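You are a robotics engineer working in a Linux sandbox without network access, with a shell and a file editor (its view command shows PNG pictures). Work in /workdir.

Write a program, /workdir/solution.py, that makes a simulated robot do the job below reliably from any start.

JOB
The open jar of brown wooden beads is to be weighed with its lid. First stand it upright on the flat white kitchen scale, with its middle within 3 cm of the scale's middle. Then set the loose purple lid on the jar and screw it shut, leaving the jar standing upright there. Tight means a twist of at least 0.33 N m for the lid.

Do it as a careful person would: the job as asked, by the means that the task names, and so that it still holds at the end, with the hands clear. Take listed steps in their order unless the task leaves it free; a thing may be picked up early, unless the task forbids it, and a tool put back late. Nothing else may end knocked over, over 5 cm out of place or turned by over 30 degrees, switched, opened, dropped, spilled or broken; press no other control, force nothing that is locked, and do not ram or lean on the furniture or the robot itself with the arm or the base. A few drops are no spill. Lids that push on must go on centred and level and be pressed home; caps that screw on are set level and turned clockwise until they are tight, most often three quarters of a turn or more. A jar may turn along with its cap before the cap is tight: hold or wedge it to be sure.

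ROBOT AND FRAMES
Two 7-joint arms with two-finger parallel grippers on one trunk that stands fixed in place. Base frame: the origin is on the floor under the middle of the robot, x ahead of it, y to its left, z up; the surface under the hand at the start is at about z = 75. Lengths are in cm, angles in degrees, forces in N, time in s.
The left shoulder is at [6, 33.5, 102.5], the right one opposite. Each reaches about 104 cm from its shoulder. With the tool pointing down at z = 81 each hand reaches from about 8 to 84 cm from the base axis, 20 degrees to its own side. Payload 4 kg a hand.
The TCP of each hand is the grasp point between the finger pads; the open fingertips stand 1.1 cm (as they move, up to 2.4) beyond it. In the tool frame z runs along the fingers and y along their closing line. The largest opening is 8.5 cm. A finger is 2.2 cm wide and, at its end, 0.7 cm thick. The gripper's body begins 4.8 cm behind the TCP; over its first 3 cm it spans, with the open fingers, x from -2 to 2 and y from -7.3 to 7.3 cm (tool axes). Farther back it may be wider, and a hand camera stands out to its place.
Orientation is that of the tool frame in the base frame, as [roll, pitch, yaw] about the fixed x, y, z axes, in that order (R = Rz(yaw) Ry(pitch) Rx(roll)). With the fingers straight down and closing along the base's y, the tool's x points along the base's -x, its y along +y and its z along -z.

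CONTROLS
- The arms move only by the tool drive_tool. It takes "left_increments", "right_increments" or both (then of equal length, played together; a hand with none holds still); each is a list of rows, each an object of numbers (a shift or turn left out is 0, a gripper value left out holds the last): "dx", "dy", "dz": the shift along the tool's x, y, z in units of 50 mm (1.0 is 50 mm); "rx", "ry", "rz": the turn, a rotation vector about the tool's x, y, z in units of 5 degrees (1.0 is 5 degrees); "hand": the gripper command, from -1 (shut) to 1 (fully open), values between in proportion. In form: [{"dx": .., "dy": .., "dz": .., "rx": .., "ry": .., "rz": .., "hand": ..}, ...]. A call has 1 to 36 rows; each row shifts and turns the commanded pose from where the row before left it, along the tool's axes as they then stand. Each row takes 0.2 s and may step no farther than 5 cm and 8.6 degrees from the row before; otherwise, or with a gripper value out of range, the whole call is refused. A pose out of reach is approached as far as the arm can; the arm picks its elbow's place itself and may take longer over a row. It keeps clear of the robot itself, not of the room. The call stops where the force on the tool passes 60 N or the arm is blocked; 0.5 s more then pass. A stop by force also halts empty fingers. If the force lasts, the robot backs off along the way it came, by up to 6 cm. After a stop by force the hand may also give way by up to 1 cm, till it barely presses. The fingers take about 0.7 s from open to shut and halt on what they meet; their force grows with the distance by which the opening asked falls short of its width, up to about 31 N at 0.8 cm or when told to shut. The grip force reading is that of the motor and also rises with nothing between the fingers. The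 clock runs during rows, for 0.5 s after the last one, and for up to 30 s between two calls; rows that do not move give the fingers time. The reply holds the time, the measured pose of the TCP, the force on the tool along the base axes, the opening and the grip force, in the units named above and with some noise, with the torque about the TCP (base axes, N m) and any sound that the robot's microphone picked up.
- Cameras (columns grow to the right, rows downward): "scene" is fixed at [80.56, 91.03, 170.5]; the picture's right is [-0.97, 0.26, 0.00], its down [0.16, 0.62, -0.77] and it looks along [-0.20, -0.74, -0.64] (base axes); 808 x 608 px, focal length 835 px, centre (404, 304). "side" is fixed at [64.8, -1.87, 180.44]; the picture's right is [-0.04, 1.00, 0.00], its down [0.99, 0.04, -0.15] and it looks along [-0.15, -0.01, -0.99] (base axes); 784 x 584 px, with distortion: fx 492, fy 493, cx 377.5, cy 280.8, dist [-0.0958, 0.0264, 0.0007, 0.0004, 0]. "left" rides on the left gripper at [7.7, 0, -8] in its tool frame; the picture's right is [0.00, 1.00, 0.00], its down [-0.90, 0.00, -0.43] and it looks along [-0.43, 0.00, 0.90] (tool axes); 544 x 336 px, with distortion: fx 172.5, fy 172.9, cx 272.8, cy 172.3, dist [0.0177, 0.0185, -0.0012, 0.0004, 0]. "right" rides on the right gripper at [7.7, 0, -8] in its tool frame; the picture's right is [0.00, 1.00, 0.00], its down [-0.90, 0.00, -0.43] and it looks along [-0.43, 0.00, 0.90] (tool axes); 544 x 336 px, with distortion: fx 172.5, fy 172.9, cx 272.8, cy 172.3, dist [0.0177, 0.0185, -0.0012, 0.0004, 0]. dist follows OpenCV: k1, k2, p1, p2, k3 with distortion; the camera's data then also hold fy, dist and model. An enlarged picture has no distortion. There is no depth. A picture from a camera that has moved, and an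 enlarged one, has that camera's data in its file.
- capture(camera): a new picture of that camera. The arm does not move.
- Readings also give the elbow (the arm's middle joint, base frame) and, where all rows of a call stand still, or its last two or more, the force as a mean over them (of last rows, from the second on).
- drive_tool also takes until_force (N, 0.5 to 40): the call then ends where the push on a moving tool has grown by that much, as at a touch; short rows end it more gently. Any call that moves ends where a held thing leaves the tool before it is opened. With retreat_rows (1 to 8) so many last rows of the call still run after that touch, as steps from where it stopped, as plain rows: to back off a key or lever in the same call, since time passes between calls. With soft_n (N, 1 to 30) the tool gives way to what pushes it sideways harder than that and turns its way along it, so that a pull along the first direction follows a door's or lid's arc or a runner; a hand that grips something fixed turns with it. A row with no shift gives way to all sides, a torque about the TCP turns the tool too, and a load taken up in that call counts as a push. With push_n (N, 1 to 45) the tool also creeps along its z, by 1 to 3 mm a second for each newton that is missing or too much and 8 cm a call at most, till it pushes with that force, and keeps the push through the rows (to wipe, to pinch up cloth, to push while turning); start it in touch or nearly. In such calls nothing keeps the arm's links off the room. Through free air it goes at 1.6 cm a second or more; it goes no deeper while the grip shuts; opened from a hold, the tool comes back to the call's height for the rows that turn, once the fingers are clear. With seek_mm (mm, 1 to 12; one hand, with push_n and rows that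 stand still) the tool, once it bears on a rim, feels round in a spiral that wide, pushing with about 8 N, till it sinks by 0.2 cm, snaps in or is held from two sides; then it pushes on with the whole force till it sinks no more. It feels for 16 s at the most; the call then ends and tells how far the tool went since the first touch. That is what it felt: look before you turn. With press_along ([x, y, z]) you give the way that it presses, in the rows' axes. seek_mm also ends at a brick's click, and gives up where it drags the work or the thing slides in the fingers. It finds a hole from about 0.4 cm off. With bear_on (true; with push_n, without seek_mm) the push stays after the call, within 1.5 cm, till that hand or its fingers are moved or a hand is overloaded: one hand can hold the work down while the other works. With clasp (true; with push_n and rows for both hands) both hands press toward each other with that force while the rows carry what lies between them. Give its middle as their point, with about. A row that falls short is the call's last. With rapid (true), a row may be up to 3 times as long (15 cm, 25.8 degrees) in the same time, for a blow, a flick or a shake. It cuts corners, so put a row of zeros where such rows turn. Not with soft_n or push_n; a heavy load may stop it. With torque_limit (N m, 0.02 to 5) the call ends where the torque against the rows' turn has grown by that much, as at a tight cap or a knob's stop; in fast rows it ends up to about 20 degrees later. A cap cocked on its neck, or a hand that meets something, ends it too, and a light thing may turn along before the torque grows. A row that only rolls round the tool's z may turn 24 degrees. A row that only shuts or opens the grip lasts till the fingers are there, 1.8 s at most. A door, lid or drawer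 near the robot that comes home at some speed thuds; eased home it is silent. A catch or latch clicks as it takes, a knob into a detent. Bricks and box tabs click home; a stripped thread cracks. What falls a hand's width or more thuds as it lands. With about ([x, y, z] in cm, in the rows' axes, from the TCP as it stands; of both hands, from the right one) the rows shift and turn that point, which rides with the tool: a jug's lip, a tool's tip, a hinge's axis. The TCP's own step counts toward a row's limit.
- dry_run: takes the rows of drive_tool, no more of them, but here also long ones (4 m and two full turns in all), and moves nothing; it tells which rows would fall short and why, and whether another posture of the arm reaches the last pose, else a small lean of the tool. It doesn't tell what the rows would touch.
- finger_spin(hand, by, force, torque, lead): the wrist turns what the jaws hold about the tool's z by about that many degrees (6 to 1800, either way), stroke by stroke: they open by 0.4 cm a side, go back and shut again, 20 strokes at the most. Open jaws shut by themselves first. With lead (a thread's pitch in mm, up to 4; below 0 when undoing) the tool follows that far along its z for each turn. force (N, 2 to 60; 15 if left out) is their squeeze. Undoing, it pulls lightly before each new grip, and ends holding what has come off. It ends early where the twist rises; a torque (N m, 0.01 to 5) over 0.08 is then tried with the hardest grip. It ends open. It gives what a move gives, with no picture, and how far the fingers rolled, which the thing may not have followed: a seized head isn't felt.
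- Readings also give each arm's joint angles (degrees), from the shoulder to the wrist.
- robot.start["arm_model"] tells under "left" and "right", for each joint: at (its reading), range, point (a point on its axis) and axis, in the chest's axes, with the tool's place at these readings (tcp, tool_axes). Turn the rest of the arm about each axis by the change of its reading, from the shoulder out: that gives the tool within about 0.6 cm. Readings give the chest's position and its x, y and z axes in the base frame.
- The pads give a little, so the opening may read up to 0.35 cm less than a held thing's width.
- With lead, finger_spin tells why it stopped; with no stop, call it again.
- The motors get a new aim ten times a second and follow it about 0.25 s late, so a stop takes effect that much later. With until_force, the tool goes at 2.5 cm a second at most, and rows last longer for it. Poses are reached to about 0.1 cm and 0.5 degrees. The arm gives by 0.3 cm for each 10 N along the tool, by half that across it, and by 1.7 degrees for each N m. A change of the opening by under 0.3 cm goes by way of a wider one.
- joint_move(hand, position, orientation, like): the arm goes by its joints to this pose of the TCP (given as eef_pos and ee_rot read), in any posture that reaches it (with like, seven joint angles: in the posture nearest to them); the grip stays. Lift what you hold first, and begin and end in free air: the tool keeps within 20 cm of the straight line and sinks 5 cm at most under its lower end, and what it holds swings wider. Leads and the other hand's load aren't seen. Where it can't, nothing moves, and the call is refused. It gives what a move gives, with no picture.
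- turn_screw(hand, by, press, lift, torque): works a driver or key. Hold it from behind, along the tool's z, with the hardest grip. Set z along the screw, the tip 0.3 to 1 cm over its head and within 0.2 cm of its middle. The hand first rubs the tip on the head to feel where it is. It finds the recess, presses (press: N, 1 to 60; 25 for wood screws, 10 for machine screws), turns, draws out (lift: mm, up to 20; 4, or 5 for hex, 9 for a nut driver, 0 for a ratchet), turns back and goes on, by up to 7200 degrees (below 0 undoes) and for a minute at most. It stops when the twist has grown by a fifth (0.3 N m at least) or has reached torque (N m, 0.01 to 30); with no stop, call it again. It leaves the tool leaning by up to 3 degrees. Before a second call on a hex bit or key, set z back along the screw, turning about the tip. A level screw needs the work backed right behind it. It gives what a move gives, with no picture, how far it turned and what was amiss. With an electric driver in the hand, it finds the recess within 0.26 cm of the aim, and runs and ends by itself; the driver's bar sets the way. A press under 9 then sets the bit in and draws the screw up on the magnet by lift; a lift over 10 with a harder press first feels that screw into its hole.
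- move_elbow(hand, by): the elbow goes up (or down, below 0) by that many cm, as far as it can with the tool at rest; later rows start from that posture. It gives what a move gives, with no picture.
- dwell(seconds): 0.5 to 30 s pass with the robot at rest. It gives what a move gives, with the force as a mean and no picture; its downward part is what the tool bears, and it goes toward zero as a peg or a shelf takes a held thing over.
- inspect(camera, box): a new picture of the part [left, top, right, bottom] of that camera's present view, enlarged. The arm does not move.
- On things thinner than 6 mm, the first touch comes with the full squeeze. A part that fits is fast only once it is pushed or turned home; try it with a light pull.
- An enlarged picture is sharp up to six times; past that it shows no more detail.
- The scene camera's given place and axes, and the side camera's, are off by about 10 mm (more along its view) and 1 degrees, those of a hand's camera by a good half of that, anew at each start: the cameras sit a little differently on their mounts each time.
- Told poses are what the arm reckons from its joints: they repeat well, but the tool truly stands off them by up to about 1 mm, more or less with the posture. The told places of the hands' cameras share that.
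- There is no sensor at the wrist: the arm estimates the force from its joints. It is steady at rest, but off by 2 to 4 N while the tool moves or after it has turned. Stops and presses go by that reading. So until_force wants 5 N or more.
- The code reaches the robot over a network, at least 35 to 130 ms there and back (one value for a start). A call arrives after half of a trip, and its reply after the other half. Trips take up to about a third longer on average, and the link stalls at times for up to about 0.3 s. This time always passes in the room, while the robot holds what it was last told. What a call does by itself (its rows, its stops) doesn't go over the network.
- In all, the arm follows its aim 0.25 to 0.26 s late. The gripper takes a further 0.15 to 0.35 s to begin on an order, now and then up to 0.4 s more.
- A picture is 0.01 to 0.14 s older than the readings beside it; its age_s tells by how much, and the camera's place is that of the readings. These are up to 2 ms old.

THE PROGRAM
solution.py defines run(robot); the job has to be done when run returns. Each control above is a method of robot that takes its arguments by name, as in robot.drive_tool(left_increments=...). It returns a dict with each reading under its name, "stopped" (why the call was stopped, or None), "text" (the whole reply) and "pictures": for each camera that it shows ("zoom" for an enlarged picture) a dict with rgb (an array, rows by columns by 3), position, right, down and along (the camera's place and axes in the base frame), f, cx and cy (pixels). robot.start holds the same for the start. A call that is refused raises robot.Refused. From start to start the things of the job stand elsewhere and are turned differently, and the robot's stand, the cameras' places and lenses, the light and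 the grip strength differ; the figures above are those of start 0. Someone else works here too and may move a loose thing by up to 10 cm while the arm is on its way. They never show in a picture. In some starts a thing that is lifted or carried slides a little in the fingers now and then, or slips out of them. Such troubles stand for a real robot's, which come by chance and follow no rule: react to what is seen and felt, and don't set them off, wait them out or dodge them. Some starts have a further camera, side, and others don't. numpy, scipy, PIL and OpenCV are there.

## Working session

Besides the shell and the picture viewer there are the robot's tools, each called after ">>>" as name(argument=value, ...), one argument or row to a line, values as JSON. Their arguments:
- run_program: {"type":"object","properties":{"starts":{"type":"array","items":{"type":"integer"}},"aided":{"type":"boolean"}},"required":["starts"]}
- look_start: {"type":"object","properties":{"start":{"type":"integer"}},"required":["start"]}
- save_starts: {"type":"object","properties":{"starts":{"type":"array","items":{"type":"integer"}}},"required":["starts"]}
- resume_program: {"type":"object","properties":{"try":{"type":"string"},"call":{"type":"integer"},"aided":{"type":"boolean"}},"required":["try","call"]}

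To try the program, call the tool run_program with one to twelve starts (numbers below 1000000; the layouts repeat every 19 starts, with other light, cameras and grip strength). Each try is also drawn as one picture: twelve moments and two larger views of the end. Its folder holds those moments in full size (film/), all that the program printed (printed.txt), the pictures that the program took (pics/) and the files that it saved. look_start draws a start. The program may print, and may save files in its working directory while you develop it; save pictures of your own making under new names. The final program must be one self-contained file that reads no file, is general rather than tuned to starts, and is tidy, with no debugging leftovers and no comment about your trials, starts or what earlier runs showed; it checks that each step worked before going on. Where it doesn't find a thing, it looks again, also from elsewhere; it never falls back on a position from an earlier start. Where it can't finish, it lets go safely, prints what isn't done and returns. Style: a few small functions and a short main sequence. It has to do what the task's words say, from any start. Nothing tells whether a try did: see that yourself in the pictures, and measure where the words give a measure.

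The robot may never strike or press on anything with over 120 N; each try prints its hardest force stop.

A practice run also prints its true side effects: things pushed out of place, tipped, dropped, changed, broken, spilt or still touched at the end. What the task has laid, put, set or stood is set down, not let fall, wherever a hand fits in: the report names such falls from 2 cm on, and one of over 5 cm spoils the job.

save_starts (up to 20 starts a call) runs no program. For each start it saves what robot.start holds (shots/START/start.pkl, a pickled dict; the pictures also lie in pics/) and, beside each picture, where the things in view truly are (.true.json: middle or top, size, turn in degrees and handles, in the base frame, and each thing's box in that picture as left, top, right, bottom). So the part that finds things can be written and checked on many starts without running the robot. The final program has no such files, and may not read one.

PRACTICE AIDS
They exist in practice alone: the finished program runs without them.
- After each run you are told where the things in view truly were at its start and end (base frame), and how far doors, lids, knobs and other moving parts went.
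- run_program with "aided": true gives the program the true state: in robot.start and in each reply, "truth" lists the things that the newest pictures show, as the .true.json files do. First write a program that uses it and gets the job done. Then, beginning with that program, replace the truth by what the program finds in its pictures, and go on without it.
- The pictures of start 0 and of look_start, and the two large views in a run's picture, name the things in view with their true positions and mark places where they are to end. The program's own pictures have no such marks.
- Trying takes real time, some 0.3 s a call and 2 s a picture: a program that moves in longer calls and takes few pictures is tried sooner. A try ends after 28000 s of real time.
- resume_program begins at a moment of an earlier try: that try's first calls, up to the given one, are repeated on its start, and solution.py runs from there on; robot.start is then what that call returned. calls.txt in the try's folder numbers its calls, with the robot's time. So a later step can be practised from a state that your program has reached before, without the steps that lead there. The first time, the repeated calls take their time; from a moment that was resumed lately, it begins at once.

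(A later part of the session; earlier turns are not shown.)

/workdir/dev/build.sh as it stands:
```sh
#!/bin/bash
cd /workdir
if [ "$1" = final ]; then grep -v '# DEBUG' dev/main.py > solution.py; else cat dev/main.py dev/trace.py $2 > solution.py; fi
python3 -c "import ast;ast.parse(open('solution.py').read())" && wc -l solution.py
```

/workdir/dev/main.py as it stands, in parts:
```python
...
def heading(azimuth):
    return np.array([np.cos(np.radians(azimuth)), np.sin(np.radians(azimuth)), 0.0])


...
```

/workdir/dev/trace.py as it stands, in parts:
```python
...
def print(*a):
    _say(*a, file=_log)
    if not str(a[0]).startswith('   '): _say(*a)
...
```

```bash
cd /workdir; sed -n 1,430p dev/main.py
```

```text
"""Stand the open bead jar on the kitchen scale, then screw its lid on.

The right hand carries and steadies the jar; the left hand watches the scale and works the lid.
Lengths are in cm, angles in degrees and twists in N m, all in the base frame unless named otherwise.
"""
from collections import namedtuple

import cv2
import numpy as np
from scipy.optimize import least_squares
from scipy.spatial.transform import Rotation

Picture = namedtuple('Picture', 'rgb position frame focal middle bend')
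Round = namedtuple('Round', 'name radius thick top hollow')
Seen = namedtuple('Seen', 'centre axis quality picture')
Grip = namedtuple('Grip', 'centre axis')
Scale = namedtuple('Scale', 'centre yaw score')

UP = np.array([0.0, 0.0, 1.0])
TABLE_Z = 75.0
BENCH = np.array([[15.0, -70.0], [110.0, 50.0]])
CELL = 0.25

# A round thing is placed by the middle of its upper face. The clear jar is known by its purple neck ring.
LID = Round('lid', radius=2.55, thick=1.5, top=1.5, hollow=False)
JAR = Round('jar', radius=2.55, thick=0.12, top=7.87, hollow=True)
SHUT_JAR = Round('shut jar', radius=2.55, thick=1.9, top=9.65, hollow=False)
# Heights of the lid's top over the ring: lying on the rim, and at the most when it has gone over the neck.
ON_RIM, OVER_NECK = 2.85, 2.45
SCALE_HALF, SCALE_THICK = np.array([11.0, 8.5]), 1.8

OPEN = 8.5
WRIST_TO_TCP, STRETCH = 31.0, (36.0, 71.5)
SHOULDERS = {'left': np.array([6.0, 33.5, 102.5]), 'right': np.array([6.0, -33.5, 102.5])}
POSTURES = {'left': [10, 10, 0, 100, 0, 30, 0], 'right': [-20, 45, 0, 120, 110, -80, 0]}
JAR_AZIMUTH, CARRY_LEAN, HOLD_LEAN = 65, 65, 80
LID_AZIMUTH, LID_LEAN, FLIP_AZIMUTH = -22, 35, 55
LOOKOUTS = ((42, 15, 108), (62, 10, 108), (40, -5, 110), (42, 36, 108))
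GIVE_PER_TWIST = 1.7
SNUG, TIGHT, HOME = 0.25, 0.42, 0.68
LEAST_TURN = 180


class Setback(Exception):
    """A step did not work out."""


# ---------------------------------------------------------------- geometry

def heading(azimuth):
    return np.array([np.cos(np.radians(azimuth)), np.sin(np.radians(azimuth)), 0.0])


def hand_axes(azimuth, lean):
    """Tool axes with the fingers toward azimuth, lean off straight down, and the camera uppermost."""
    z = heading(azimuth) * np.sin(np.radians(lean)) - UP * np.cos(np.radians(lean))
    y = heading(azimuth - 90)
    return np.column_stack([np.cross(y, z), y, z])


def apart(a, b):
    """Level distance between two points."""
    return np.linalg.norm(a[:2] - b[:2])


def at_height(point, height):
    return np.array([point[0], point[1], height])


def tilt(axis):
    return np.degrees(np.arccos(min(axis[2], 1.0)))


def around(point, half):
    return point[:2] + np.array([[-half], [half]])


def circle(radius, count):
    angles = np.arange(count) * 2 * np.pi / count
    return radius * np.column_stack([np.cos(angles), np.sin(angles), np.zeros(count)])


def off_scale(scale, point):
    """How far a point lies outside the scale's outline; below 0 inside it."""
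    local = [(point - scale.centre) @ heading(scale.yaw + turn) for turn in (0, 90)]
    return max(np.abs(local) - SCALE_HALF)


# ---------------------------------------------------------------- pictures

def as_picture(data):
    frame = np.column_stack([data['right'], data['down'], data['along']])
    return Picture(data['rgb'], np.array(data['position']), frame, np.array([data['f'], data.get('fy', data['f'])]),
                   np.array([data['cx'], data['cy']]), data.get('dist', (0, 0))[:2])


def remounted(picture, error):
    """The picture with its camera shifted by error[:3] and turned by error[3:], in its own axes."""
    return picture._replace(position=picture.position + picture.frame @ error[:3],
                            frame=picture.frame @ Rotation.from_rotvec(error[3:]).as_matrix())


def project(picture, points):
    local = (points - picture.position) @ picture.frame
    flat = local[..., :2] / np.maximum(local[..., 2:], 1e-3)
    square = np.minimum((flat ** 2).sum(-1, keepdims=True), 4.0)
    return picture.middle + picture.focal * flat * (1 + picture.bend[0] * square + picture.bend[1] * square ** 2)


def pixels_per_cm(picture, point):
    return picture.focal[0] / max((point - picture.position) @ picture.frame[:, 2], 1.0)


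def sample(image, pixels):
    pixels = np.clip(pixels, -1e4, 1e4).astype(np.float32)
    return cv2.remap(image, pixels[..., 0], pixels[..., 1], cv2.INTER_LINEAR, borderValue=np.nan)


def plan_view(picture, image, height, area):
    """The image as it lies on a level plane, with the place of each cell."""
    xs, ys = (np.arange(low, high, CELL) for low, high in area.T)
    places = np.stack(np.meshgrid(xs, ys, [height], indexing='ij'), -1)[:, :, 0]
    return places, sample(image, project(picture, places))


def shifted(plan, offset):
    move = np.float32([[1, 0, -offset[1] / CELL], [0, 1, -offset[0] / CELL]])
    return cv2.warpAffine(plan, move, plan.shape[::-1], borderValue=np.nan)


def purple(picture):
    rgb = cv2.GaussianBlur(picture.rgb.astype(np.float32), (0, 0), 0.8)
    return (rgb[..., 2] - rgb[..., 1]) / (rgb.mean(-1) + 40)


def spot_round(picture, shape, height, area, count):
    """The likeliest places of a purple disc or ring at that height."""
    places, plan = plan_view(picture, purple(picture), height - shape.thick / 2, area)
    contrast = []
    for way in circle(1, 16):
        if shape.hollow:
            band = np.maximum.reduce([shifted(plan, way * radius) for radius in (2.15, 2.4, 2.65)])
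            contrast.append(band - np.maximum(shifted(plan, way * 1.3), shifted(plan, way * 3.5)))
        else:
            contrast.append(np.minimum(plan, shifted(plan, way * 1.7)) - shifted(plan, way * 4.0))
    score = np.sort(np.nan_to_num(contrast), axis=0)[2:9].mean(0)
    score = cv2.GaussianBlur(score, (0, 0), 0.5 if shape.hollow else 2.0)
    found = []
    while len(found) < count and score.max() > 0.02:
        best = places[np.unravel_index(score.argmax(), score.shape)]
        found.append(at_height(best, height))
        score[np.linalg.norm(places - best, axis=-1) < 4] = 0
    return found


def silhouette(picture, shape, place, normals):
    """The outermost pixel along each normal, for a shape at place = (centre, tilt about x and y)."""
    rim = circle(shape.radius, 120)
    body = Rotation.from_rotvec([*place[3:], 0]).apply(np.vstack([rim, rim - shape.thick * UP]))
    pixels = project(picture, place[:3] + body)
    return pixels[np.argmax(normals @ pixels.T, axis=1)]


def fit_round(picture, shape, centre, free_tilt):
    """Fit the shape to the purple outline; quality is the share of the outline that agrees."""
    tint, normals, zoom = purple(picture), circle(1, 90)[:, :2], pixels_per_cm(picture, centre)
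    place = np.array([*centre, 0.0, 0.0])
    for reach in (0.7, 0.35, 0.2, 0.2):
        steps = np.arange(-reach * zoom - 2, reach * zoom + 2, 0.5)
        outline = silhouette(picture, shape, place, normals)
        profile = sample(tint, outline[:, None] + steps[:, None] * normals[:, None])
        fall = np.nan_to_num(profile[:, :-6] - profile[:, 6:])
        near_peak = np.abs(np.arange(fall.shape[1]) - fall.argmax(1)[:, None]) <= 4
        weight = np.maximum(fall, 0) ** 2 * near_peak + 1e-12
        edge = (outline * normals).sum(1) + weight @ steps[3:-3] / weight.sum(1)
        clear = fall.max(1) > 0.04

        def misfit(trial):
            gaps = ((silhouette(picture, shape, trial, normals) * normals).sum(1) - edge) / zoom
            return np.r_[gaps * clear, trial[3:] * (0.05 if free_tilt else 50)]

        place = least_squares(misfit, place, loss='cauchy', f_scale=reach / 8, max_nfev=40).x
    quality = np.mean(clear & (np.abs(misfit(place)[:-2]) < 0.03 + 0.7 / zoom))
    if not shape.hollow:
        quality *= np.mean(sample(tint, project(picture, place[:3] + circle(0.9, 12)[None])) > 0.05)
    return Seen(place[:3], Rotation.from_rotvec([*place[3:], 0]).apply(UP), quality, picture)


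def upside_down(lid):
    """An upturned lid is shaded along the inside of its wall."""
    grey = lid.picture.rgb.astype(np.float32).mean(-1)
    middle, wall = (np.median(sample(grey, project(lid.picture, lid.centre + circle(radius, 48)[None])))
                    for radius in (0.5, 2.05))
    return wall < 0.8 * middle


def spot_scale(picture, area):
    """The best match for a rectangle of the scale's size that is whiter than its surroundings."""
    blue = cv2.GaussianBlur(picture.rgb[..., 2].astype(np.float32), (0, 0), 0.7)
    places, plan = plan_view(picture, np.log(blue + 20), TABLE_Z + SCALE_THICK, area)
    matches = []
    for yaw in range(0, 180, 3):
        sides = []
        for side in range(4):
            normal, tangent = heading(yaw + 90 * side), heading(yaw + 90 * side + 90)
            out, half = np.roll(SCALE_HALF, side)
            step = np.clip(np.nan_to_num(shifted(plan, -0.6 * normal) - shifted(plan, 0.6 * normal)) / 0.15, -1, 1)
            sides.append(np.mean([shifted(step, normal * out + tangent * along)
                                  for along in np.linspace(2 - half, half - 2, 7)], 0))
        sides = np.nan_to_num(sides)
        score = cv2.GaussianBlur(0.75 * sides.mean(0) + 0.25 * sides.min(0), (0, 0), 1.5)
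        matches.append(Scale(places[np.unravel_index(score.argmax(), score.shape)], yaw, score.max()))
    return max(matches, key=lambda match: match.score)


# ---------------------------------------------------------------- the robot

class Camera:
    """A camera, with its present view and the mounting error that has been measured for it."""

    def __init__(self, robot, name):
        self.robot, self.name = robot, name
        self.view = as_picture(robot.start['pictures'][name])
        self.error = np.zeros(6)

    def capture(self):
        return remounted(as_picture(self.robot.capture(camera=self.name)['pictures'][self.name]), self.error)

    def look(self, shape, guess, sinks=(0,), free_tilt=False):
        """Measure a round thing near guess, or that much lower, in an enlarged picture; None if it isn't there."""
        middle, half = project(self.view, guess), max(24, 5 * pixels_per_cm(self.view, guess))
        size = np.array(self.view.rgb.shape[1::-1])
        if np.any(middle < 0) or np.any(middle > size):
            return None
        box = np.clip([middle - half, middle + half], 0, size).astype(int).ravel().tolist()
        reply = self.robot.inspect(camera=self.name, box=box)
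        picture = remounted(as_picture(reply['pictures']['zoom']), self.error)
        fits = [fit_round(picture, shape, centre, free_tilt) for sink in sinks
                for centre in spot_round(picture, shape, guess[2] - sink, around(guess, 8), 1)]
        trace_look(self, shape, guess, fits, reply, picture)  # DEBUG
        fits = [fit for fit in fits if fit.quality > 0.5 and tilt(fit.axis) < 35
                and -2.5 < guess[2] - fit.centre[2] < max(sinks) + 2.5]
        return max(fits, key=lambda fit: fit.quality - tilt(fit.axis) / 100, default=None)


class Hand:
    """An arm with its gripper and camera, as of the latest reading."""

    def __init__(self, robot, side):
        self.robot, self.side, self.camera = robot, side, Camera(robot, side)
        self.gripping = False
        self.read(robot.start)
        view = self.camera.view
        self.mount = (view.position - self.position) @ self.axes, self.axes.T @ view.frame

    def read(self, reply):
        self.position = np.array(reply[self.side + '_eef_pos'])
        self.axes = Rotation.from_euler('xyz', reply[self.side + '_ee_rot'], degrees=True).as_matrix()
        self.azimuth = np.degrees(np.arctan2(self.axes[0, 1], -self.axes[1, 1]))
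        self.width = reply[self.side + '_gripper_width']

    def follow(self, reply):
        self.read(reply)
        self.camera.view = self.camera.view._replace(position=self.position + self.axes @ self.mount[0],
                                                     frame=self.axes @ self.mount[1])
        trace_move(self, reply)  # DEBUG
        return reply

    def drive(self, rows, **options):
        return self.follow(self.robot.drive_tool(**{self.side + '_increments': rows}, **options))

    def glide(self, position, axes, step, turn, **options):
        """One straight call from the present pose to the given one, in rows of at most step cm and turn degrees."""
        spin = Rotation.from_matrix(self.axes.T @ axes).as_rotvec(degrees=True)
        shift = (position - self.position) @ self.axes
        count = int(np.clip(np.ceil(max(np.linalg.norm(shift) / step, np.linalg.norm(spin) / turn)), 1, 35))
        rows = []
        for row in range(count):
            along = Rotation.from_rotvec(-spin * row / count, degrees=True).apply(shift)
            rows.append(dict(zip(('dx', 'dy', 'dz', 'rx', 'ry', 'rz'), (np.r_[along, spin] / count / 5).tolist())))
        return self.drive(rows + [{'dx': 0.0}], **options)

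    def move(self, position, axes=None, step=3.0, within=0.4, wary=False):
        """Go through free air to a pose, and correct until it is met; a wary move is slow and ends at a touch."""
        axes = self.axes if axes is None else axes
        for _ in range(4):
            stopped = self.glide(position, axes, step, 2.3 * step, **({'until_force': 15} if wary else {}))['stopped']
            miss = np.linalg.norm(position - self.position)
            if stopped or miss < within:
                break
        if stopped or miss > 1.0:
            raise Setback(f'the {self.side} hand did not get to its place: {stopped or "out of reach"}')

    def rise(self, height):
        if self.position[2] < height - 1:
            self.move(at_height(self.position, height), step=1.5)

    def swing(self, position, axes):
        """Go by the joints, well over the table, into the posture that this hand works in."""
        self.rise(TABLE_Z + 23)
        angles = Rotation.from_matrix(axes).as_euler('xyz', degrees=True)
        self.follow(self.robot.joint_move(hand=self.side, position=list(map(float, position)),
                                          orientation=angles.tolist(), like=POSTURES[self.side]))

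    def lower(self, depth, step=0.15):
        """Sink by up to depth, ending at a touch; tells whether it touched."""
        return bool(self.glide(self.position - depth * UP, self.axes, step, 1.0, until_force=5)['stopped'])

    def grip(self, width):
        self.drive([{'hand': 2 * width / OPEN - 1}])
        self.gripping = width == 0

    def workable(self, position, lean, azimuths):
        """Those azimuths at which the arm is neither too folded nor too stretched at that place."""
        wrists = [position - WRIST_TO_TCP * hand_axes(azimuth, lean)[:, 2] for azimuth in azimuths]
        stretches = np.linalg.norm(wrists - SHOULDERS[self.side], axis=1)
        found = [azimuth for azimuth, stretch in zip(azimuths, stretches) if STRETCH[0] < stretch < STRETCH[1]]
        if not found:
            raise Setback(f'the place is out of the {self.side} hand\'s reach')
        return found

    def calibrate(self, jar, views):
        """Measure how the camera sits on its mount from views of the standing jar; gives the ring as each sees it."""
        sightings = []
        for azimuth, lean, back, up in views:
            self.move(jar - back * heading(azimuth) + up * UP, hand_axes(azimuth, lean))
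            seen = self.camera.look(JAR, jar)
            if not seen:
                raise Setback('the jar is not where it was')
            sightings.append((seen.picture, (seen.centre - seen.picture.position) @ seen.picture.frame))

        def misfit(unknown):
            pictures = [(remounted(picture, unknown[:6]), local) for picture, local in sightings]
            gaps = [picture.position + picture.frame @ local - unknown[6:] for picture, local in pictures]
            return np.r_[np.ravel(gaps), 0.1 * unknown[:3], 5 * unknown[3:6]]

        solved = least_squares(misfit, np.r_[np.zeros(6), jar])
        trace('calibration', solved.x[:3], np.degrees(solved.x[3:6]), solved.x[6:], solved.fun[:-6])  # DEBUG
        if np.abs(solved.fun[:-6]).max() > 0.3 or np.linalg.norm(solved.x[:3]) > 2.0:
            raise Setback('the views of the jar do not agree')
        self.camera.error = self.camera.error + solved.x[:6]
        return solved.x[6:] + solved.fun[:-6].reshape(-1, 3)

    def held(self, seen):
        """A thing's place and axis in the tool frame; a tilt within the noise of the fit counts as none."""
        return Grip((seen.centre - self.position) @ self.axes, (seen.axis if tilt(seen.axis) > 6 else UP) @ self.axes)

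    def place_of(self, grip):
        return self.position + self.axes @ grip.centre


def upright_pose(grip, centre, axes):
    """The pose nearest to axes that holds the gripped thing upright at centre."""
    axes = Rotation.from_rotvec(np.cross(axes @ grip.axis, UP)).as_matrix() @ axes
    return centre - axes @ grip.centre, axes


class Cell:
    """The two hands, all cameras, and what is known of the things."""

    def __init__(self, robot):
        self.left, self.right = Hand(robot, 'left'), Hand(robot, 'right')
        self.fixed = [Camera(robot, name) for name in ('side', 'scene') if name in robot.start['pictures']]
        self.jar = self.lid = self.lid_rest = self.scale = self.parallax = None
        self.jar_stands, self.turned, self.lid_tight = False, 0.0, False

    def views(self, hand):
        """Pictures to search in: the hand's own, the other cameras', then the left hand's from elsewhere."""
        other = self.left if hand is self.right else self.right
        for camera in (hand.camera, other.camera, *self.fixed):
            yield camera, camera.capture()
        for lookout in LOOKOUTS:
            self.left.swing(lookout, hand_axes(LID_AZIMUTH, LID_LEAN))
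            yield self.left.camera, self.left.camera.capture()

    def find(self, hand, shape):
        """The centre of the jar's ring or of the lid, wherever on the table or the scale it stands."""
        for camera, picture in self.views(hand):
            for guess in spot_round(picture, shape, TABLE_Z + SCALE_THICK / 2 + shape.top, BENCH, 3):
                seen = camera.look(shape, guess)
                if seen and seen.quality > 0.7:
                    return seen.centre
        raise Setback(f'the {shape.name} is nowhere to be seen')

    def find_scale(self):
        """See where the scale is now; a partly hidden one counts if it has not moved."""
        if self.scale:
            scale = spot_scale(self.left.camera.capture(), around(self.scale.centre, 26))
            trace('scale near', scale)  # DEBUG
            if scale.score > 0.62 or (scale.score > 0.4 and apart(scale.centre, self.scale.centre) < 1.5):
                self.scale = scale
                return scale.centre
        for _, picture in self.views(self.left):
            scale = spot_scale(picture, BENCH)
            trace('scale', scale)  # DEBUG
            if scale.score > 0.62:
                self.scale = scale
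                return scale.centre
        raise Setback('the scale is nowhere to be seen')

    def watch_scale(self):
        self.left.swing(self.scale.centre + [-19, 9, 28], hand_axes(LID_AZIMUTH, LID_LEAN))
        return self.find_scale()

    def close_in(self, hand, shape, centre, path):
        """Follow the poses path(centre) to a thing, looking at each; back out and aim anew if it has moved."""
        for _ in range(4):
            passed = []
            for stage in range(len(path(centre))):
                passed.append(path(centre)[stage])
                hand.move(*passed[-1], wary=stage > 0)
                seen = hand.camera.look(shape, centre)
                if not seen or apart(seen.centre, centre) > (1.2 if stage else 3.0):
                    break
                centre = seen.centre
            else:
                return seen
            print(f'The {shape.name} is not where it was; looking again.')
            for pose in passed[-2::-1]:
                hand.move(*pose)
            centre = self.find(hand, shape)
        raise Setback(f'the {shape.name} could not be approached')


# ---------------------------------------------------------------- the jar

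def jar_azimuth(right, jar, lean):
    """The azimuth nearest to the usual one from which the right hand can take the jar."""
    return right.workable(jar - 3 * UP, lean, [*range(JAR_AZIMUTH, 130, 5), 60, 55, 50])[0]
```

```bash
cd /workdir; sed -n 430,900p dev/main.py
```

```text
def jar_path(cell, jar, lean, height):
    """Poses from above and behind the jar to a grip at that height on its side."""
    azimuth = jar_azimuth(cell.right, jar, lean)
    axes = hand_axes(azimuth, lean)
    grasp = at_height(jar, TABLE_Z + SCALE_THICK * (off_scale(cell.scale, jar) < 0) + height) - 0.7 * axes[:, 2]
    return [(grasp - 12 * heading(azimuth) + 12 * UP, axes), (grasp - 7 * axes[:, 2], axes), (grasp, axes)]


def grasp_jar(cell, shape, lean, height):
    right = cell.right
    seen = cell.close_in(right, shape, cell.jar + (shape.top - JAR.top) * UP,
                         lambda centre: jar_path(cell, centre, lean, height))
    right.grip(0)
    seen = right.camera.look(shape, seen.centre)
    if not seen or not 5.5 < right.width < 6.4:
        raise Setback('the jar is not in the hand')
    return seen


def carry_jar(right, grip, goal, on_table):
    """Carry the jar upright to goal in short legs, regaining the height first if it slides in the fingers."""
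    for _ in range(40):
        place = right.place_of(grip)
        if np.linalg.norm(goal - place) < 0.5:
            return grip
        way = goal - place if goal[2] - place[2] < 0.4 else (goal[2] - place[2]) * UP
        stop = place + way / np.ceil(np.linalg.norm(way) / 4)
        axes = hand_axes(jar_azimuth(right, stop, CARRY_LEAN), CARRY_LEAN)
        right.move(*upright_pose(grip, stop, axes), step=1.2, within=1.0)
        seen = right.camera.look(JAR, stop, sinks=(0, 1.5, 3), free_tilt=True)
        if not seen or right.width < 4.0:
            raise Setback('the jar slipped out of the fingers')
        grip = right.held(seen)
        if seen.centre[2] < on_table + 0.6:
            right.move(*upright_pose(grip, at_height(seen.centre, on_table + 0.8), right.axes), step=0.5, within=1.0)
            raise Setback('the jar slid down onto the table')
    raise Setback('the jar keeps sliding in the fingers')


def survey_jar(cell):
    """Bring the right hand round to the jar, and measure its camera there."""
    right = cell.right
    azimuths = right.workable(cell.jar + 10 * UP, 40, range(50, 125, 5))
    first, last = azimuths[0], min(azimuths[-1], azimuths[0] + 45)
    right.swing(cell.jar - 4 * heading(last) + 20 * UP, hand_axes(last, 40))
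    views = ((last, 40, 4, 18), (last, 40, 2, 8), (first, 40, 2, 8), (jar_azimuth(right, cell.jar, 55), 55, 6, 8))
    cell.jar = right.calibrate(cell.jar, views).mean(0)


def move_jar(cell):
    """Carry the jar low over the table, and in along the fingers' way, to the scale's middle; set it down there."""
    right = cell.right
    if not right.camera.error.any():
        survey_jar(cell)
    seen = grasp_jar(cell, JAR, CARRY_LEAN, 4.0)
    on_table = seen.centre[2] - SCALE_THICK * (off_scale(cell.scale, seen.centre) < 0)
    height = on_table + SCALE_THICK + 1.0
    grip = carry_jar(right, right.held(seen), at_height(seen.centre, height), on_table)
    for _ in range(6):
        middle, jar = cell.find_scale(), right.place_of(grip)
        seen = cell.left.camera.look(JAR, jar) if apart(jar, middle) < 19 else None
        way = at_height(middle - (seen.centre if seen else jar), 0)
        if np.linalg.norm(way) < 0.7:
            break
        if np.linalg.norm(way) > 19:
            way -= 16 * heading(JAR_AZIMUTH)
        grip = carry_jar(right, grip, at_height(jar + way, height), on_table)
    if not right.lower(2.2):
        raise Setback('the jar did not come to rest on the scale')
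    cell.jar = right.place_of(grip)
    release_jar(right)


def release_jar(right):
    right.grip(OPEN)
    right.move(right.position - 8 * right.axes[:, 2], step=1.5)
    right.move(right.position - 10 * heading(right.azimuth) + 9 * UP)


def stand_jar(cell):
    """Stand the jar in the middle of the scale, and check that with the left hand's measured camera."""
    left = cell.left
    cell.jar = cell.find(cell.right, JAR)
    if cell.lid is None:
        cell.lid = cell.lid_rest = cell.find(left, LID)
    cell.find_scale()
    if apart(cell.watch_scale(), cell.jar) > 1.5:
        move_jar(cell)
    seen = left.camera.look(JAR, cell.jar)
    if not seen or apart(seen.centre, cell.find_scale()) > 2.2:
        raise Setback('the jar does not stand in the middle of the scale')
    print(f'The jar stands {apart(seen.centre, cell.scale.centre):.1f} cm from the middle of the scale.')
    last = last_azimuth(left, seen.centre + 6 * UP)
    *_, from_beside, from_above = left.calibrate(seen.centre, (
        (LID_AZIMUTH, LID_LEAN, 7, 16), (LID_AZIMUTH, 55, 5, 6), (last, LID_LEAN, 1, 6),
        ((LID_AZIMUTH + last) / 2, LID_LEAN, 1, 6), (LID_AZIMUTH, LID_LEAN, 8, 5.6), (LID_AZIMUTH, LID_LEAN, 0.4, 4)))
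    cell.jar, cell.parallax, cell.jar_stands = from_above, from_above - from_beside, True
    trace('parallax', cell.parallax)  # DEBUG


# ---------------------------------------------------------------- the lid

def last_azimuth(left, position):
    """How far clockwise the left hand can turn at that place."""
    return left.workable(position, LID_LEAN, range(LID_AZIMUTH - 10, -72, -2))[-1]


def lid_pose(lid, azimuth=LID_AZIMUTH):
    """The pose in which the shut fingers' lowest corners stand just over the lid's lower edge."""
    axes = hand_axes(azimuth, LID_LEAN)
    return lid - (LID.thick - 0.2) * UP - 0.2 * heading(azimuth) - axes @ [-1.1, 0, 2.14], axes


def lid_path(cell, lid):
    """Poses straight down to the lid, turned so that the hand keeps clear of the jar and the scale's edge."""
    def room(azimuth):
        across, back = heading(azimuth + 90), -heading(azimuth)
        fingers = [lid - 4.5 * across, lid + 4.5 * across]
        body = [lid + 3.5 * back + side * across for side in (-7.3, 0, 7.3)] + [lid + 9 * back]
        edge = [off_scale(cell.scale, finger) for finger in fingers if off_scale(cell.scale, lid) > 0]
        as_it_is = abs(azimuth - cell.left.azimuth) < 3
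        return min(2.0, *edge, *(apart(part, cell.jar) - 3.5 for part in fingers + body)) + 0.4 * as_it_is

    position, axes = lid_pose(lid, max(LID_AZIMUTH + np.array([0, 12, -12, 24, -24, -36, -48, -60, -72]), key=room))
    return [(position + up * UP, axes) for up in (14, 6)]


def lid_on_jar(cell):
    """The lid's centre if it lies on the jar, as seen from above with open fingers."""
    position, axes = lid_pose(cell.jar + ON_RIM * UP)
    cell.left.grip(7.0)
    cell.left.move(position + 2.5 * UP, axes)
    seen = cell.left.camera.look(LID, cell.jar + ON_RIM * UP)
    return seen.centre if seen else None


def shut_on_lid(left, lid):
    left.grip(0)
    seen = left.camera.look(LID, lid)
    if not seen or not 4.7 < left.width < 5.4:
        raise Setback('the lid is not in the hand')
    return left.held(seen)


def reach_round_lid(left, lid):
    """Lower the open fingers beside the lid, where a light touch gives the height; tells whether they got there."""
    position, axes = lid_pose(lid, left.azimuth)
    blocked = left.glide(position + 1.2 * UP, axes, 0.5, 3.0, until_force=15)['stopped']
    if blocked or not left.lower(2.6) or left.position[2] > position[2] + 0.45:
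        return False
    trace('touch', left.position - position)  # DEBUG
    left.move(at_height(position, left.position[2] + 0.6), within=0.15)
    return True


def drag_lid_out(cell):
    """Draw a hemmed-in lid some way toward a freer place with the shut fingertips."""
    left = cell.left
    free = cell.jar - 8 * heading(0) if off_scale(cell.scale, cell.lid) < 0 else cell.lid_rest
    way = at_height(free - cell.lid, 0) * 5 / max(apart(free, cell.lid), 5)
    left.rise(cell.lid[2] + 8)
    left.grip(0)
    left.move(*lid_pose(cell.lid + 3 * UP, left.azimuth), wary=True)
    if left.lower(3.8):
        left.glide(left.position + way, left.axes, 0.3, 1.0, push_n=4)
        cell.lid = cell.lid + way
    left.rise(cell.lid[2] + 8)
    left.grip(7.0)


def put_lid_back(cell):
    """Lay the held lid on the free place where it was first found."""
    left, cell.lid = cell.left, cell.lid_rest
    rest = lid_pose(at_height(cell.lid, TABLE_Z + LID.top), left.azimuth)[0]
    height = max(left.position[2] + 1.5, rest[2] + (4.0 if left.position[0] < cell.jar[0] - 5 else 13.0))
    for stop in (at_height(left.position, height), at_height(rest, height), rest + 2.0 * UP):
        left.move(stop, wary=True)
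    left.lower(3.0)
    left.grip(7.0)


def turn_lid_over(left, lid):
    """Right an upturned lid in two quarter turns, standing it on its edge between them."""
    before, after = hand_axes(FLIP_AZIMUTH, 50), hand_axes(FLIP_AZIMUTH, -40)
    left.rise(TABLE_Z + 13)
    left.move(at_height(lid, TABLE_Z + 11), before)
    for middle, in_hand in ((LID.thick / 2, [-0.9, 0, 1.6]), (LID.radius, [0.55, 0, 1.95])):
        left.move(at_height(lid, TABLE_Z + middle) - before @ in_hand, before, 1.2, within=0.15, wary=True)
        left.grip(0)
        if left.width < 4.7:
            break
        for axes in (before, after):
            left.move(at_height(lid, TABLE_Z + 4.0) - axes @ in_hand, axes, step=1.2)
        left.lower(4.0)
        left.grip(OPEN)
    left.grip(7.0)
    left.swing(at_height(lid, TABLE_Z + 23), hand_axes(LID_AZIMUTH, LID_LEAN))


def fetch_lid(cell):
    """Take the lid up level; one that is hemmed in, askew or upside down is first put right."""
    left = cell.left
    for _ in range(6):
        left.rise(TABLE_Z + 19)
        seen = cell.close_in(left, LID, cell.lid, lambda centre: lid_path(cell, centre))
        cell.lid, at_rest = seen.centre, apart(seen.centre, cell.lid_rest) < 5
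        trace('lid lies', seen.quality, upside_down(seen), at_rest)  # DEBUG
        if at_rest and upside_down(seen):
            print('The lid lies upside down; turning it over.')
            turn_lid_over(left, cell.lid)
        elif not reach_round_lid(left, cell.lid):
            print('The fingers do not get down beside the lid; drawing it out.')
            drag_lid_out(cell)
        else:
            grip = shut_on_lid(left, cell.lid)
            if at_rest or (seen.quality > 0.8 and not upside_down(seen)):
                return grip
            print('The lid lies askew or upside down; taking it back to the free table.')
            put_lid_back(cell)
    raise Setback('the lid cannot be brought to lie level')


def carry_lid(left, grip, goal, azimuth=LID_AZIMUTH):
    """Bring the lid level to goal, and see how it then lies in the fingers."""
    left.move(*upright_pose(grip, goal, hand_axes(azimuth, LID_LEAN)), step=1.2)
    seen = left.camera.look(LID, left.place_of(grip))
    if not seen or left.width < 4.7:
        raise Setback('the lid slipped out of the fingers')
    trace('grip', left.held(seen).centre)  # DEBUG
    return grip._replace(centre=left.held(seen).centre)


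def bring_lid(cell, grip):
    """Carry the lid low as far as the jar's foot, then up to where the left camera sees the ring past it."""
    left, goal = cell.left, cell.jar + (ON_RIM + 1.5) * UP - 7.5 * heading(LID_AZIMUTH)
    place, foot = left.place_of(grip), at_height(cell.jar - 6.7 * heading(0), TABLE_Z + SCALE_THICK + LID.top + 1.0)
    if place[0] < foot[0] - 2:
        grip = carry_lid(left, grip, at_height(place, foot[2]), left.azimuth)
        grip, place = carry_lid(left, grip, foot), foot
    return carry_lid(left, carry_lid(left, grip, at_height(place, goal[2]), left.azimuth), goal)


def hold_jar(cell, shape):
    seen = grasp_jar(cell, shape, HOLD_LEAN, 5.0)
    if apart(seen.centre, cell.jar) > 1.5:
        cell.jar_stands = False
        raise Setback('the jar has been moved')


def set_lid(cell, grip):
    """Steady the jar with the right hand and lower the lid over its neck, aiming anew if it lands on the rim."""
    left = cell.left
    grip = bring_lid(cell, grip)
    hold_jar(cell, JAR)
    for nudge in (*np.zeros((2, 3)), *circle(-0.08, 5)):
        ring = left.camera.look(JAR, cell.jar)
        if not ring:
            raise Setback('the jar went out of sight')
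        cell.jar, cell.turned = ring.centre + cell.parallax, 0.0
        aim = cell.jar + nudge + ON_RIM * UP
        grip = carry_lid(left, grip, aim + 1.3 * UP)
        for clearance in (0.9, 0.6, 0.35):
            left.glide(*upright_pose(grip, aim + clearance * UP, hand_axes(LID_AZIMUTH, LID_LEAN)), 0.15, 1.0)
            trace('before lowering', left.place_of(grip) - cell.jar)  # DEBUG
        left.lower(2.0, step=0.1)
        seen = left.camera.look(LID, left.place_of(grip))
        if not seen:
            raise Setback('the lid slipped out of the fingers')
        trace('gap', seen.centre - cell.jar, left.place_of(grip) - cell.jar)  # DEBUG
        if seen.centre[2] - cell.jar[2] < OVER_NECK:
            return seen.centre
        if seen.centre[2] - cell.jar[2] > ON_RIM + 0.25:
            raise Setback('the lid has tilted in the fingers')
        print('The lid did not go over the neck; aiming again.')
        grip = bring_lid(cell, grip)
    raise Setback('the lid does not go over the neck')


def regrip_lid(cell, lid, azimuth):
    """Let the lid settle, take it again at that azimuth, and give the unloaded right hand's azimuth."""
    left, right = cell.left, cell.right
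    left.grip(6.3)
    left.move(*lid_pose(lid, azimuth), within=0.12)
    right.follow(right.robot.dwell(seconds=0.5))
    left.grip(0)
    if not 4.7 < left.width < 5.4:
        raise Setback('the lid is not in the hand')
    return right.azimuth


def turn_lid(cell, angle):
    """Turn the held lid clockwise about the jar's axis."""
    left, turn = cell.left, Rotation.from_euler('z', -angle, degrees=True).as_matrix()
    reply = left.glide(cell.jar + turn @ (left.position - cell.jar), turn @ left.axes, 1.0, 3.0)
    if reply['stopped']:
        raise Setback(f'the lid cannot be turned: {reply["stopped"]}')
    cell.right.follow(reply)
    cell.turned += angle
    cell.reply = reply  # DEBUG


def screw_lid(cell, lid):
    """Turn the lid stroke by stroke until it is home; the twist shows in how far the steadying hand gives."""
    left = cell.left
    last, twist, past_tight = last_azimuth(left, lid_pose(lid)[0]), 0.0, 0.0
    for _ in range(20):
        unloaded = regrip_lid(cell, at_height(cell.jar, lid[2] - 0.3 * min(cell.turned / 270, 1)), LID_AZIMUTH)
        while left.azimuth - 2 > last:
            angle = min(7.0 if twist < SNUG else 1.5, left.azimuth - last)
            turn_lid(cell, angle)
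            twist = (unloaded - cell.right.azimuth) / GIVE_PER_TWIST
            trace('turned %.0f twist %.2f' % (cell.turned, twist), cell.reply['left_ft_torque'][2], cell.reply['right_ft_torque'][2], cell.reply['right_contact_force'])  # DEBUG
            past_tight = past_tight + angle if twist > TIGHT else 0.0
            if twist > HOME or past_tight > 14:
                return twist
    raise Setback('the lid does not get tight')


def unscrew_lid(cell, lid):
    last = last_azimuth(cell.left, lid_pose(lid)[0])
    while cell.turned > -20:
        regrip_lid(cell, at_height(cell.jar, lid[2]), last)
        turn_lid(cell, last - LID_AZIMUTH)


def close_jar(cell):
    left = cell.left
    lid = lid_on_jar(cell)
    if lid is None:
        lid = set_lid(cell, fetch_lid(cell))
    elif lid[2] - cell.jar[2] > OVER_NECK:
        left.move(*lid_pose(lid), within=0.15)
        lid = set_lid(cell, shut_on_lid(left, lid))
    else:
        hold_jar(cell, SHUT_JAR)
    twist = screw_lid(cell, lid)
    print(f'The lid stopped after {cell.turned:.0f} degrees, at {twist:.2f} N m.')
    if cell.turned < LEAST_TURN:
        unscrew_lid(cell, lid)
        raise Setback('the lid bound too early to be on straight')
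    cell.lid_tight = True


# ---------------------------------------------------------------- the job

def lid_engaged(cell):
    """Whether the left hand stands where it holds a lid that has gone over the neck."""
    highest = lid_pose(cell.jar + OVER_NECK * UP)[0]
    return apart(cell.left.position, highest) < 2.0 and cell.left.position[2] < highest[2] + 0.2


def clear_hands(cell):
    """Put down whatever is held in the air, let go, and draw both hands back."""
    left, right = cell.left, cell.right
    if left.gripping and left.width > 4.0 and not lid_engaged(cell):
        put_lid_back(cell)
    if left.position[2] < TABLE_Z + 20:
        left.grip(7.0)
        left.rise(TABLE_Z + 21)
    if right.gripping and not cell.jar_stands:
        right.lower(4.5)
    if right.gripping or right.position[2] < TABLE_Z + 12:
        release_jar(right)


def check_result(cell):
    middle = cell.watch_scale()
    seen = cell.left.camera.look(SHUT_JAR, cell.jar + (SHUT_JAR.top - JAR.top) * UP)
    trace('end', seen and seen.centre - cell.jar)  # DEBUG
    if not seen or apart(seen.centre, middle) > 3.0:
        raise Setback('the shut jar is not seen in the middle of the scale')
    print(f'Done: the shut jar stands {apart(seen.centre, middle):.1f} cm from the middle of the scale.')


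def attempt(step, cell):
    """Tell whether the step went through."""
    try:
        step(cell)
    except (Setback, cell.left.robot.Refused) as problem:
        print(f'Setback: {problem}.')
        return False
    return True


def do_rest(cell):
    if not cell.jar_stands:
        stand_jar(cell)
    if not cell.lid_tight:
        close_jar(cell)
    clear_hands(cell)
    check_result(cell)


def run(robot):
    cell = Cell(robot)
    for _ in range(12):
        if attempt(do_rest, cell):
            return
        attempt(clear_hands, cell)
    steps = {'standing the jar on the scale': cell.jar_stands, 'screwing the lid shut': cell.lid_tight,
             'the final check': False}
    print('Not done: ' + ', '.join(step for step, done in steps.items() if not done) + '.')
```

```bash
cd /workdir; cat dev/trace.py; echo ------; cat dev/inj_edge.py; echo ------; cat dev/inj_jar.py; echo -----; cat dev/sum.sh; awk 'length>120 && !/# DEBUG/ {print FILENAME": "FNR": "length}' dev/main.py
```

```text
import pickle as _pickle
np.set_printoptions(precision=2, suppress=True, linewidth=200)
_count = [0]
_log = open('trace.txt', 'w', buffering=1)
_say = print
def print(*a):
    _say(*a, file=_log)
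    if not str(a[0]).startswith('   '): _say(*a)
def trace(*a):
    print('   #', *[tuple(np.round(np.asarray(v, float), 2) if not isinstance(v, Picture) else '' for v in x) if isinstance(x, tuple) else x for x in a])
def trace_move(hand, reply):
    s = hand.side
    extra = [l for l in reply['text'].split('\n') if not l.startswith(('left', 'right', 'chest', 'clock'))]
    print('      t%.0f %s' % (reply['clock'], s[0]), hand.position, 'az %.1f lean %.1f' % (hand.azimuth, tilt(-hand.axes[:, 2])), 'w', hand.width, reply[s + '_grasp_force'], 'F', reply[s + '_contact_force'], 'q', [round(a) for a in reply[s + '_joint angles']], reply['stopped'] or '', ' '.join(extra)[:200])
def trace_look(camera, shape, guess, fits, reply, picture):
    _count[0] += 1
    true = [t for t in reply.get('truth') or [] if t['name'] == ('lid' if shape.name == 'lid' else 'bead jar')]
    tc = np.array([*true[0]['centre'][:2], true[0]['foot_top_z'][0] + shape.top]) if true else None
    print('    look%d' % _count[0], camera.name, shape.name, 'guess', guess, '->', ' | '.join('%s q%.2f tilt %.1f' % (f.centre, f.quality, tilt(f.axis)) for f in fits), '' if tc is None else 'TRUE %s tilt %s' % (tc, true[0]['tilt']))
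    _pickle.dump(dict(pic=reply['pictures']['zoom'], error=camera.error, camera=camera.name, shape=tuple(shape), guess=guess, true=tc, fits=[(f.centre, f.axis, f.quality) for f in fits]), open('look_%03d.pkl' % _count[0], 'wb'))
------

# practice only: let the lid go as it crosses the scale's edge
_drive = Hand.drive
_state = {}
def _inj_drive(self, rows, **options):
    cell = _state.get('cell')
    if self.side == 'left' and self.gripping and not _state.get('done') and not options and len(rows) > 2 and self.position[2] > 79.5:
        pos = self.position + 0.5 * heading(self.azimuth)
        for i, row in enumerate(rows[:-1]):
            step = self.axes @ np.array([row.get(k, 0) for k in ('dx', 'dy', 'dz')]) * 5
            if off_scale(cell.scale, pos + step) < _state['at']:
                part = (off_scale(cell.scale, pos) - _state['at']) / (off_scale(cell.scale, pos) - off_scale(cell.scale, pos + step))
                _state['done'] = True
                print('INJECT at %.1f off the scale' % _state['at'])
                _drive(self, rows[:i] + [{k: v * float(part) for k, v in row.items()}, {'dx': 0.0}])
                _drive(self, [{'hand': 2 * 5.6 / OPEN - 1}])
                return _drive(self, [dict(rows[i], hand=-1)] + rows[i:i + 3]) | {'stopped': 'injected'}
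            pos = pos + step
    return _drive(self, rows, **options)
Hand.drive = _inj_drive
def screw_lid(cell, lid):
    cell.turned = 270
    return 0.0
def check_result(cell):
    pass
def run(robot):
    _state['at'] = np.random.default_rng(int(robot.start['pictures']['left']['rgb'].sum())).uniform(0.0, 2.4)
    cell = _state['cell'] = Cell(robot)
    for _ in range(5):
        if attempt(do_rest, cell):
            return
        attempt(clear_hands, cell)
    print('GAVE UP')
------

# practice only: let the jar go for a moment near the scale's edge
_drive = Hand.drive
_state = {}
def _inj_drive(self, rows, **options):
    cell = _state.get('cell')
    if self.side == 'right' and self.gripping and cell and not _state.get('done') and not options and len(rows) > 2 and self.position[2] > 81.5:
        pos = self.position + 0.7 * heading(self.azimuth)
        for i, row in enumerate(rows[:-1]):
            pos = pos + self.axes @ np.array([row.get(k, 0) for k in ('dx', 'dy', 'dz')]) * 5
            if off_scale(cell.scale, pos) < _state['at']:
                _state['done'] = True
                print('INJECT at %.1f (wanted %.1f), row %d of %d' % (off_scale(cell.scale, pos), _state['at'], i, len(rows)))
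                _drive(self, rows[:i + 1] + [{'dx': 0.0}])
                _drive(self, [{'hand': 2 * 6.3 / OPEN - 1}, {'hand': -1}])
                return _drive(self, rows[i + 1:])
    return _drive(self, rows, **options)
Hand.drive = _inj_drive
def do_rest(cell):
    if 'cell' not in _state:
        _state['at'] = np.random.default_rng(int(cell.left.camera.view.rgb.sum())).uniform(0.3, 5.0)
    _state['cell'] = cell
    Hand._cal = getattr(Hand, '_cal', Hand.calibrate)
    Hand.calibrate = lambda self, jar, views: Hand._cal(self, jar, views) if self.side == 'right' else [jar, jar]
    stand_jar(cell)
-----
#!/bin/bash
for d in /workdir/runs/$1_*; do echo "== $(basename $d)"; grep -E '^[A-Z]|calibration|parallax|touch \[|# gap|# end' $d/trace.txt | cut -c1-${2:-150}; done
```

```bash
cd /workdir; cat > dev/inj_move.py <<'EOF'

# practice only: make the program believe a wrong place, and pretend one early bind
_state = {}
_survey, _fetch, _screw, _run = survey_jar, fetch_lid, screw_lid, run
def _offset(lo, hi):
    rng = _state['rng']
    return heading(rng.uniform(lo, hi)) * rng.uniform(4, 10)
def survey_jar(cell):
    if not _state.get('jar'):
        _state['jar'] = True
        off = _offset(120, 330)
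        print('INJECT jar belief', off)
        cell.jar = cell.jar + off
    _survey(cell)
def fetch_lid(cell):
    if not _state.get('lid'):
        _state['lid'] = True
        off = _offset(150, 290)
        print('INJECT lid belief', off)
        cell.lid = cell.lid_rest = cell.lid + off
    return _fetch(cell)
def screw_lid(cell, lid):
    global LEAST_TURN
    LEAST_TURN = 180 if _state.get('screwed') else 400
    _state['screwed'] = True
    return _screw(cell, lid)
def run(robot):
    _state['rng'] = np.random.default_rng(int(robot.start['pictures']['left']['rgb'].sum()))
    _run(robot)
EOF
dev/build.sh debug dev/inj_move.py
```

```text
884 solution.py
```

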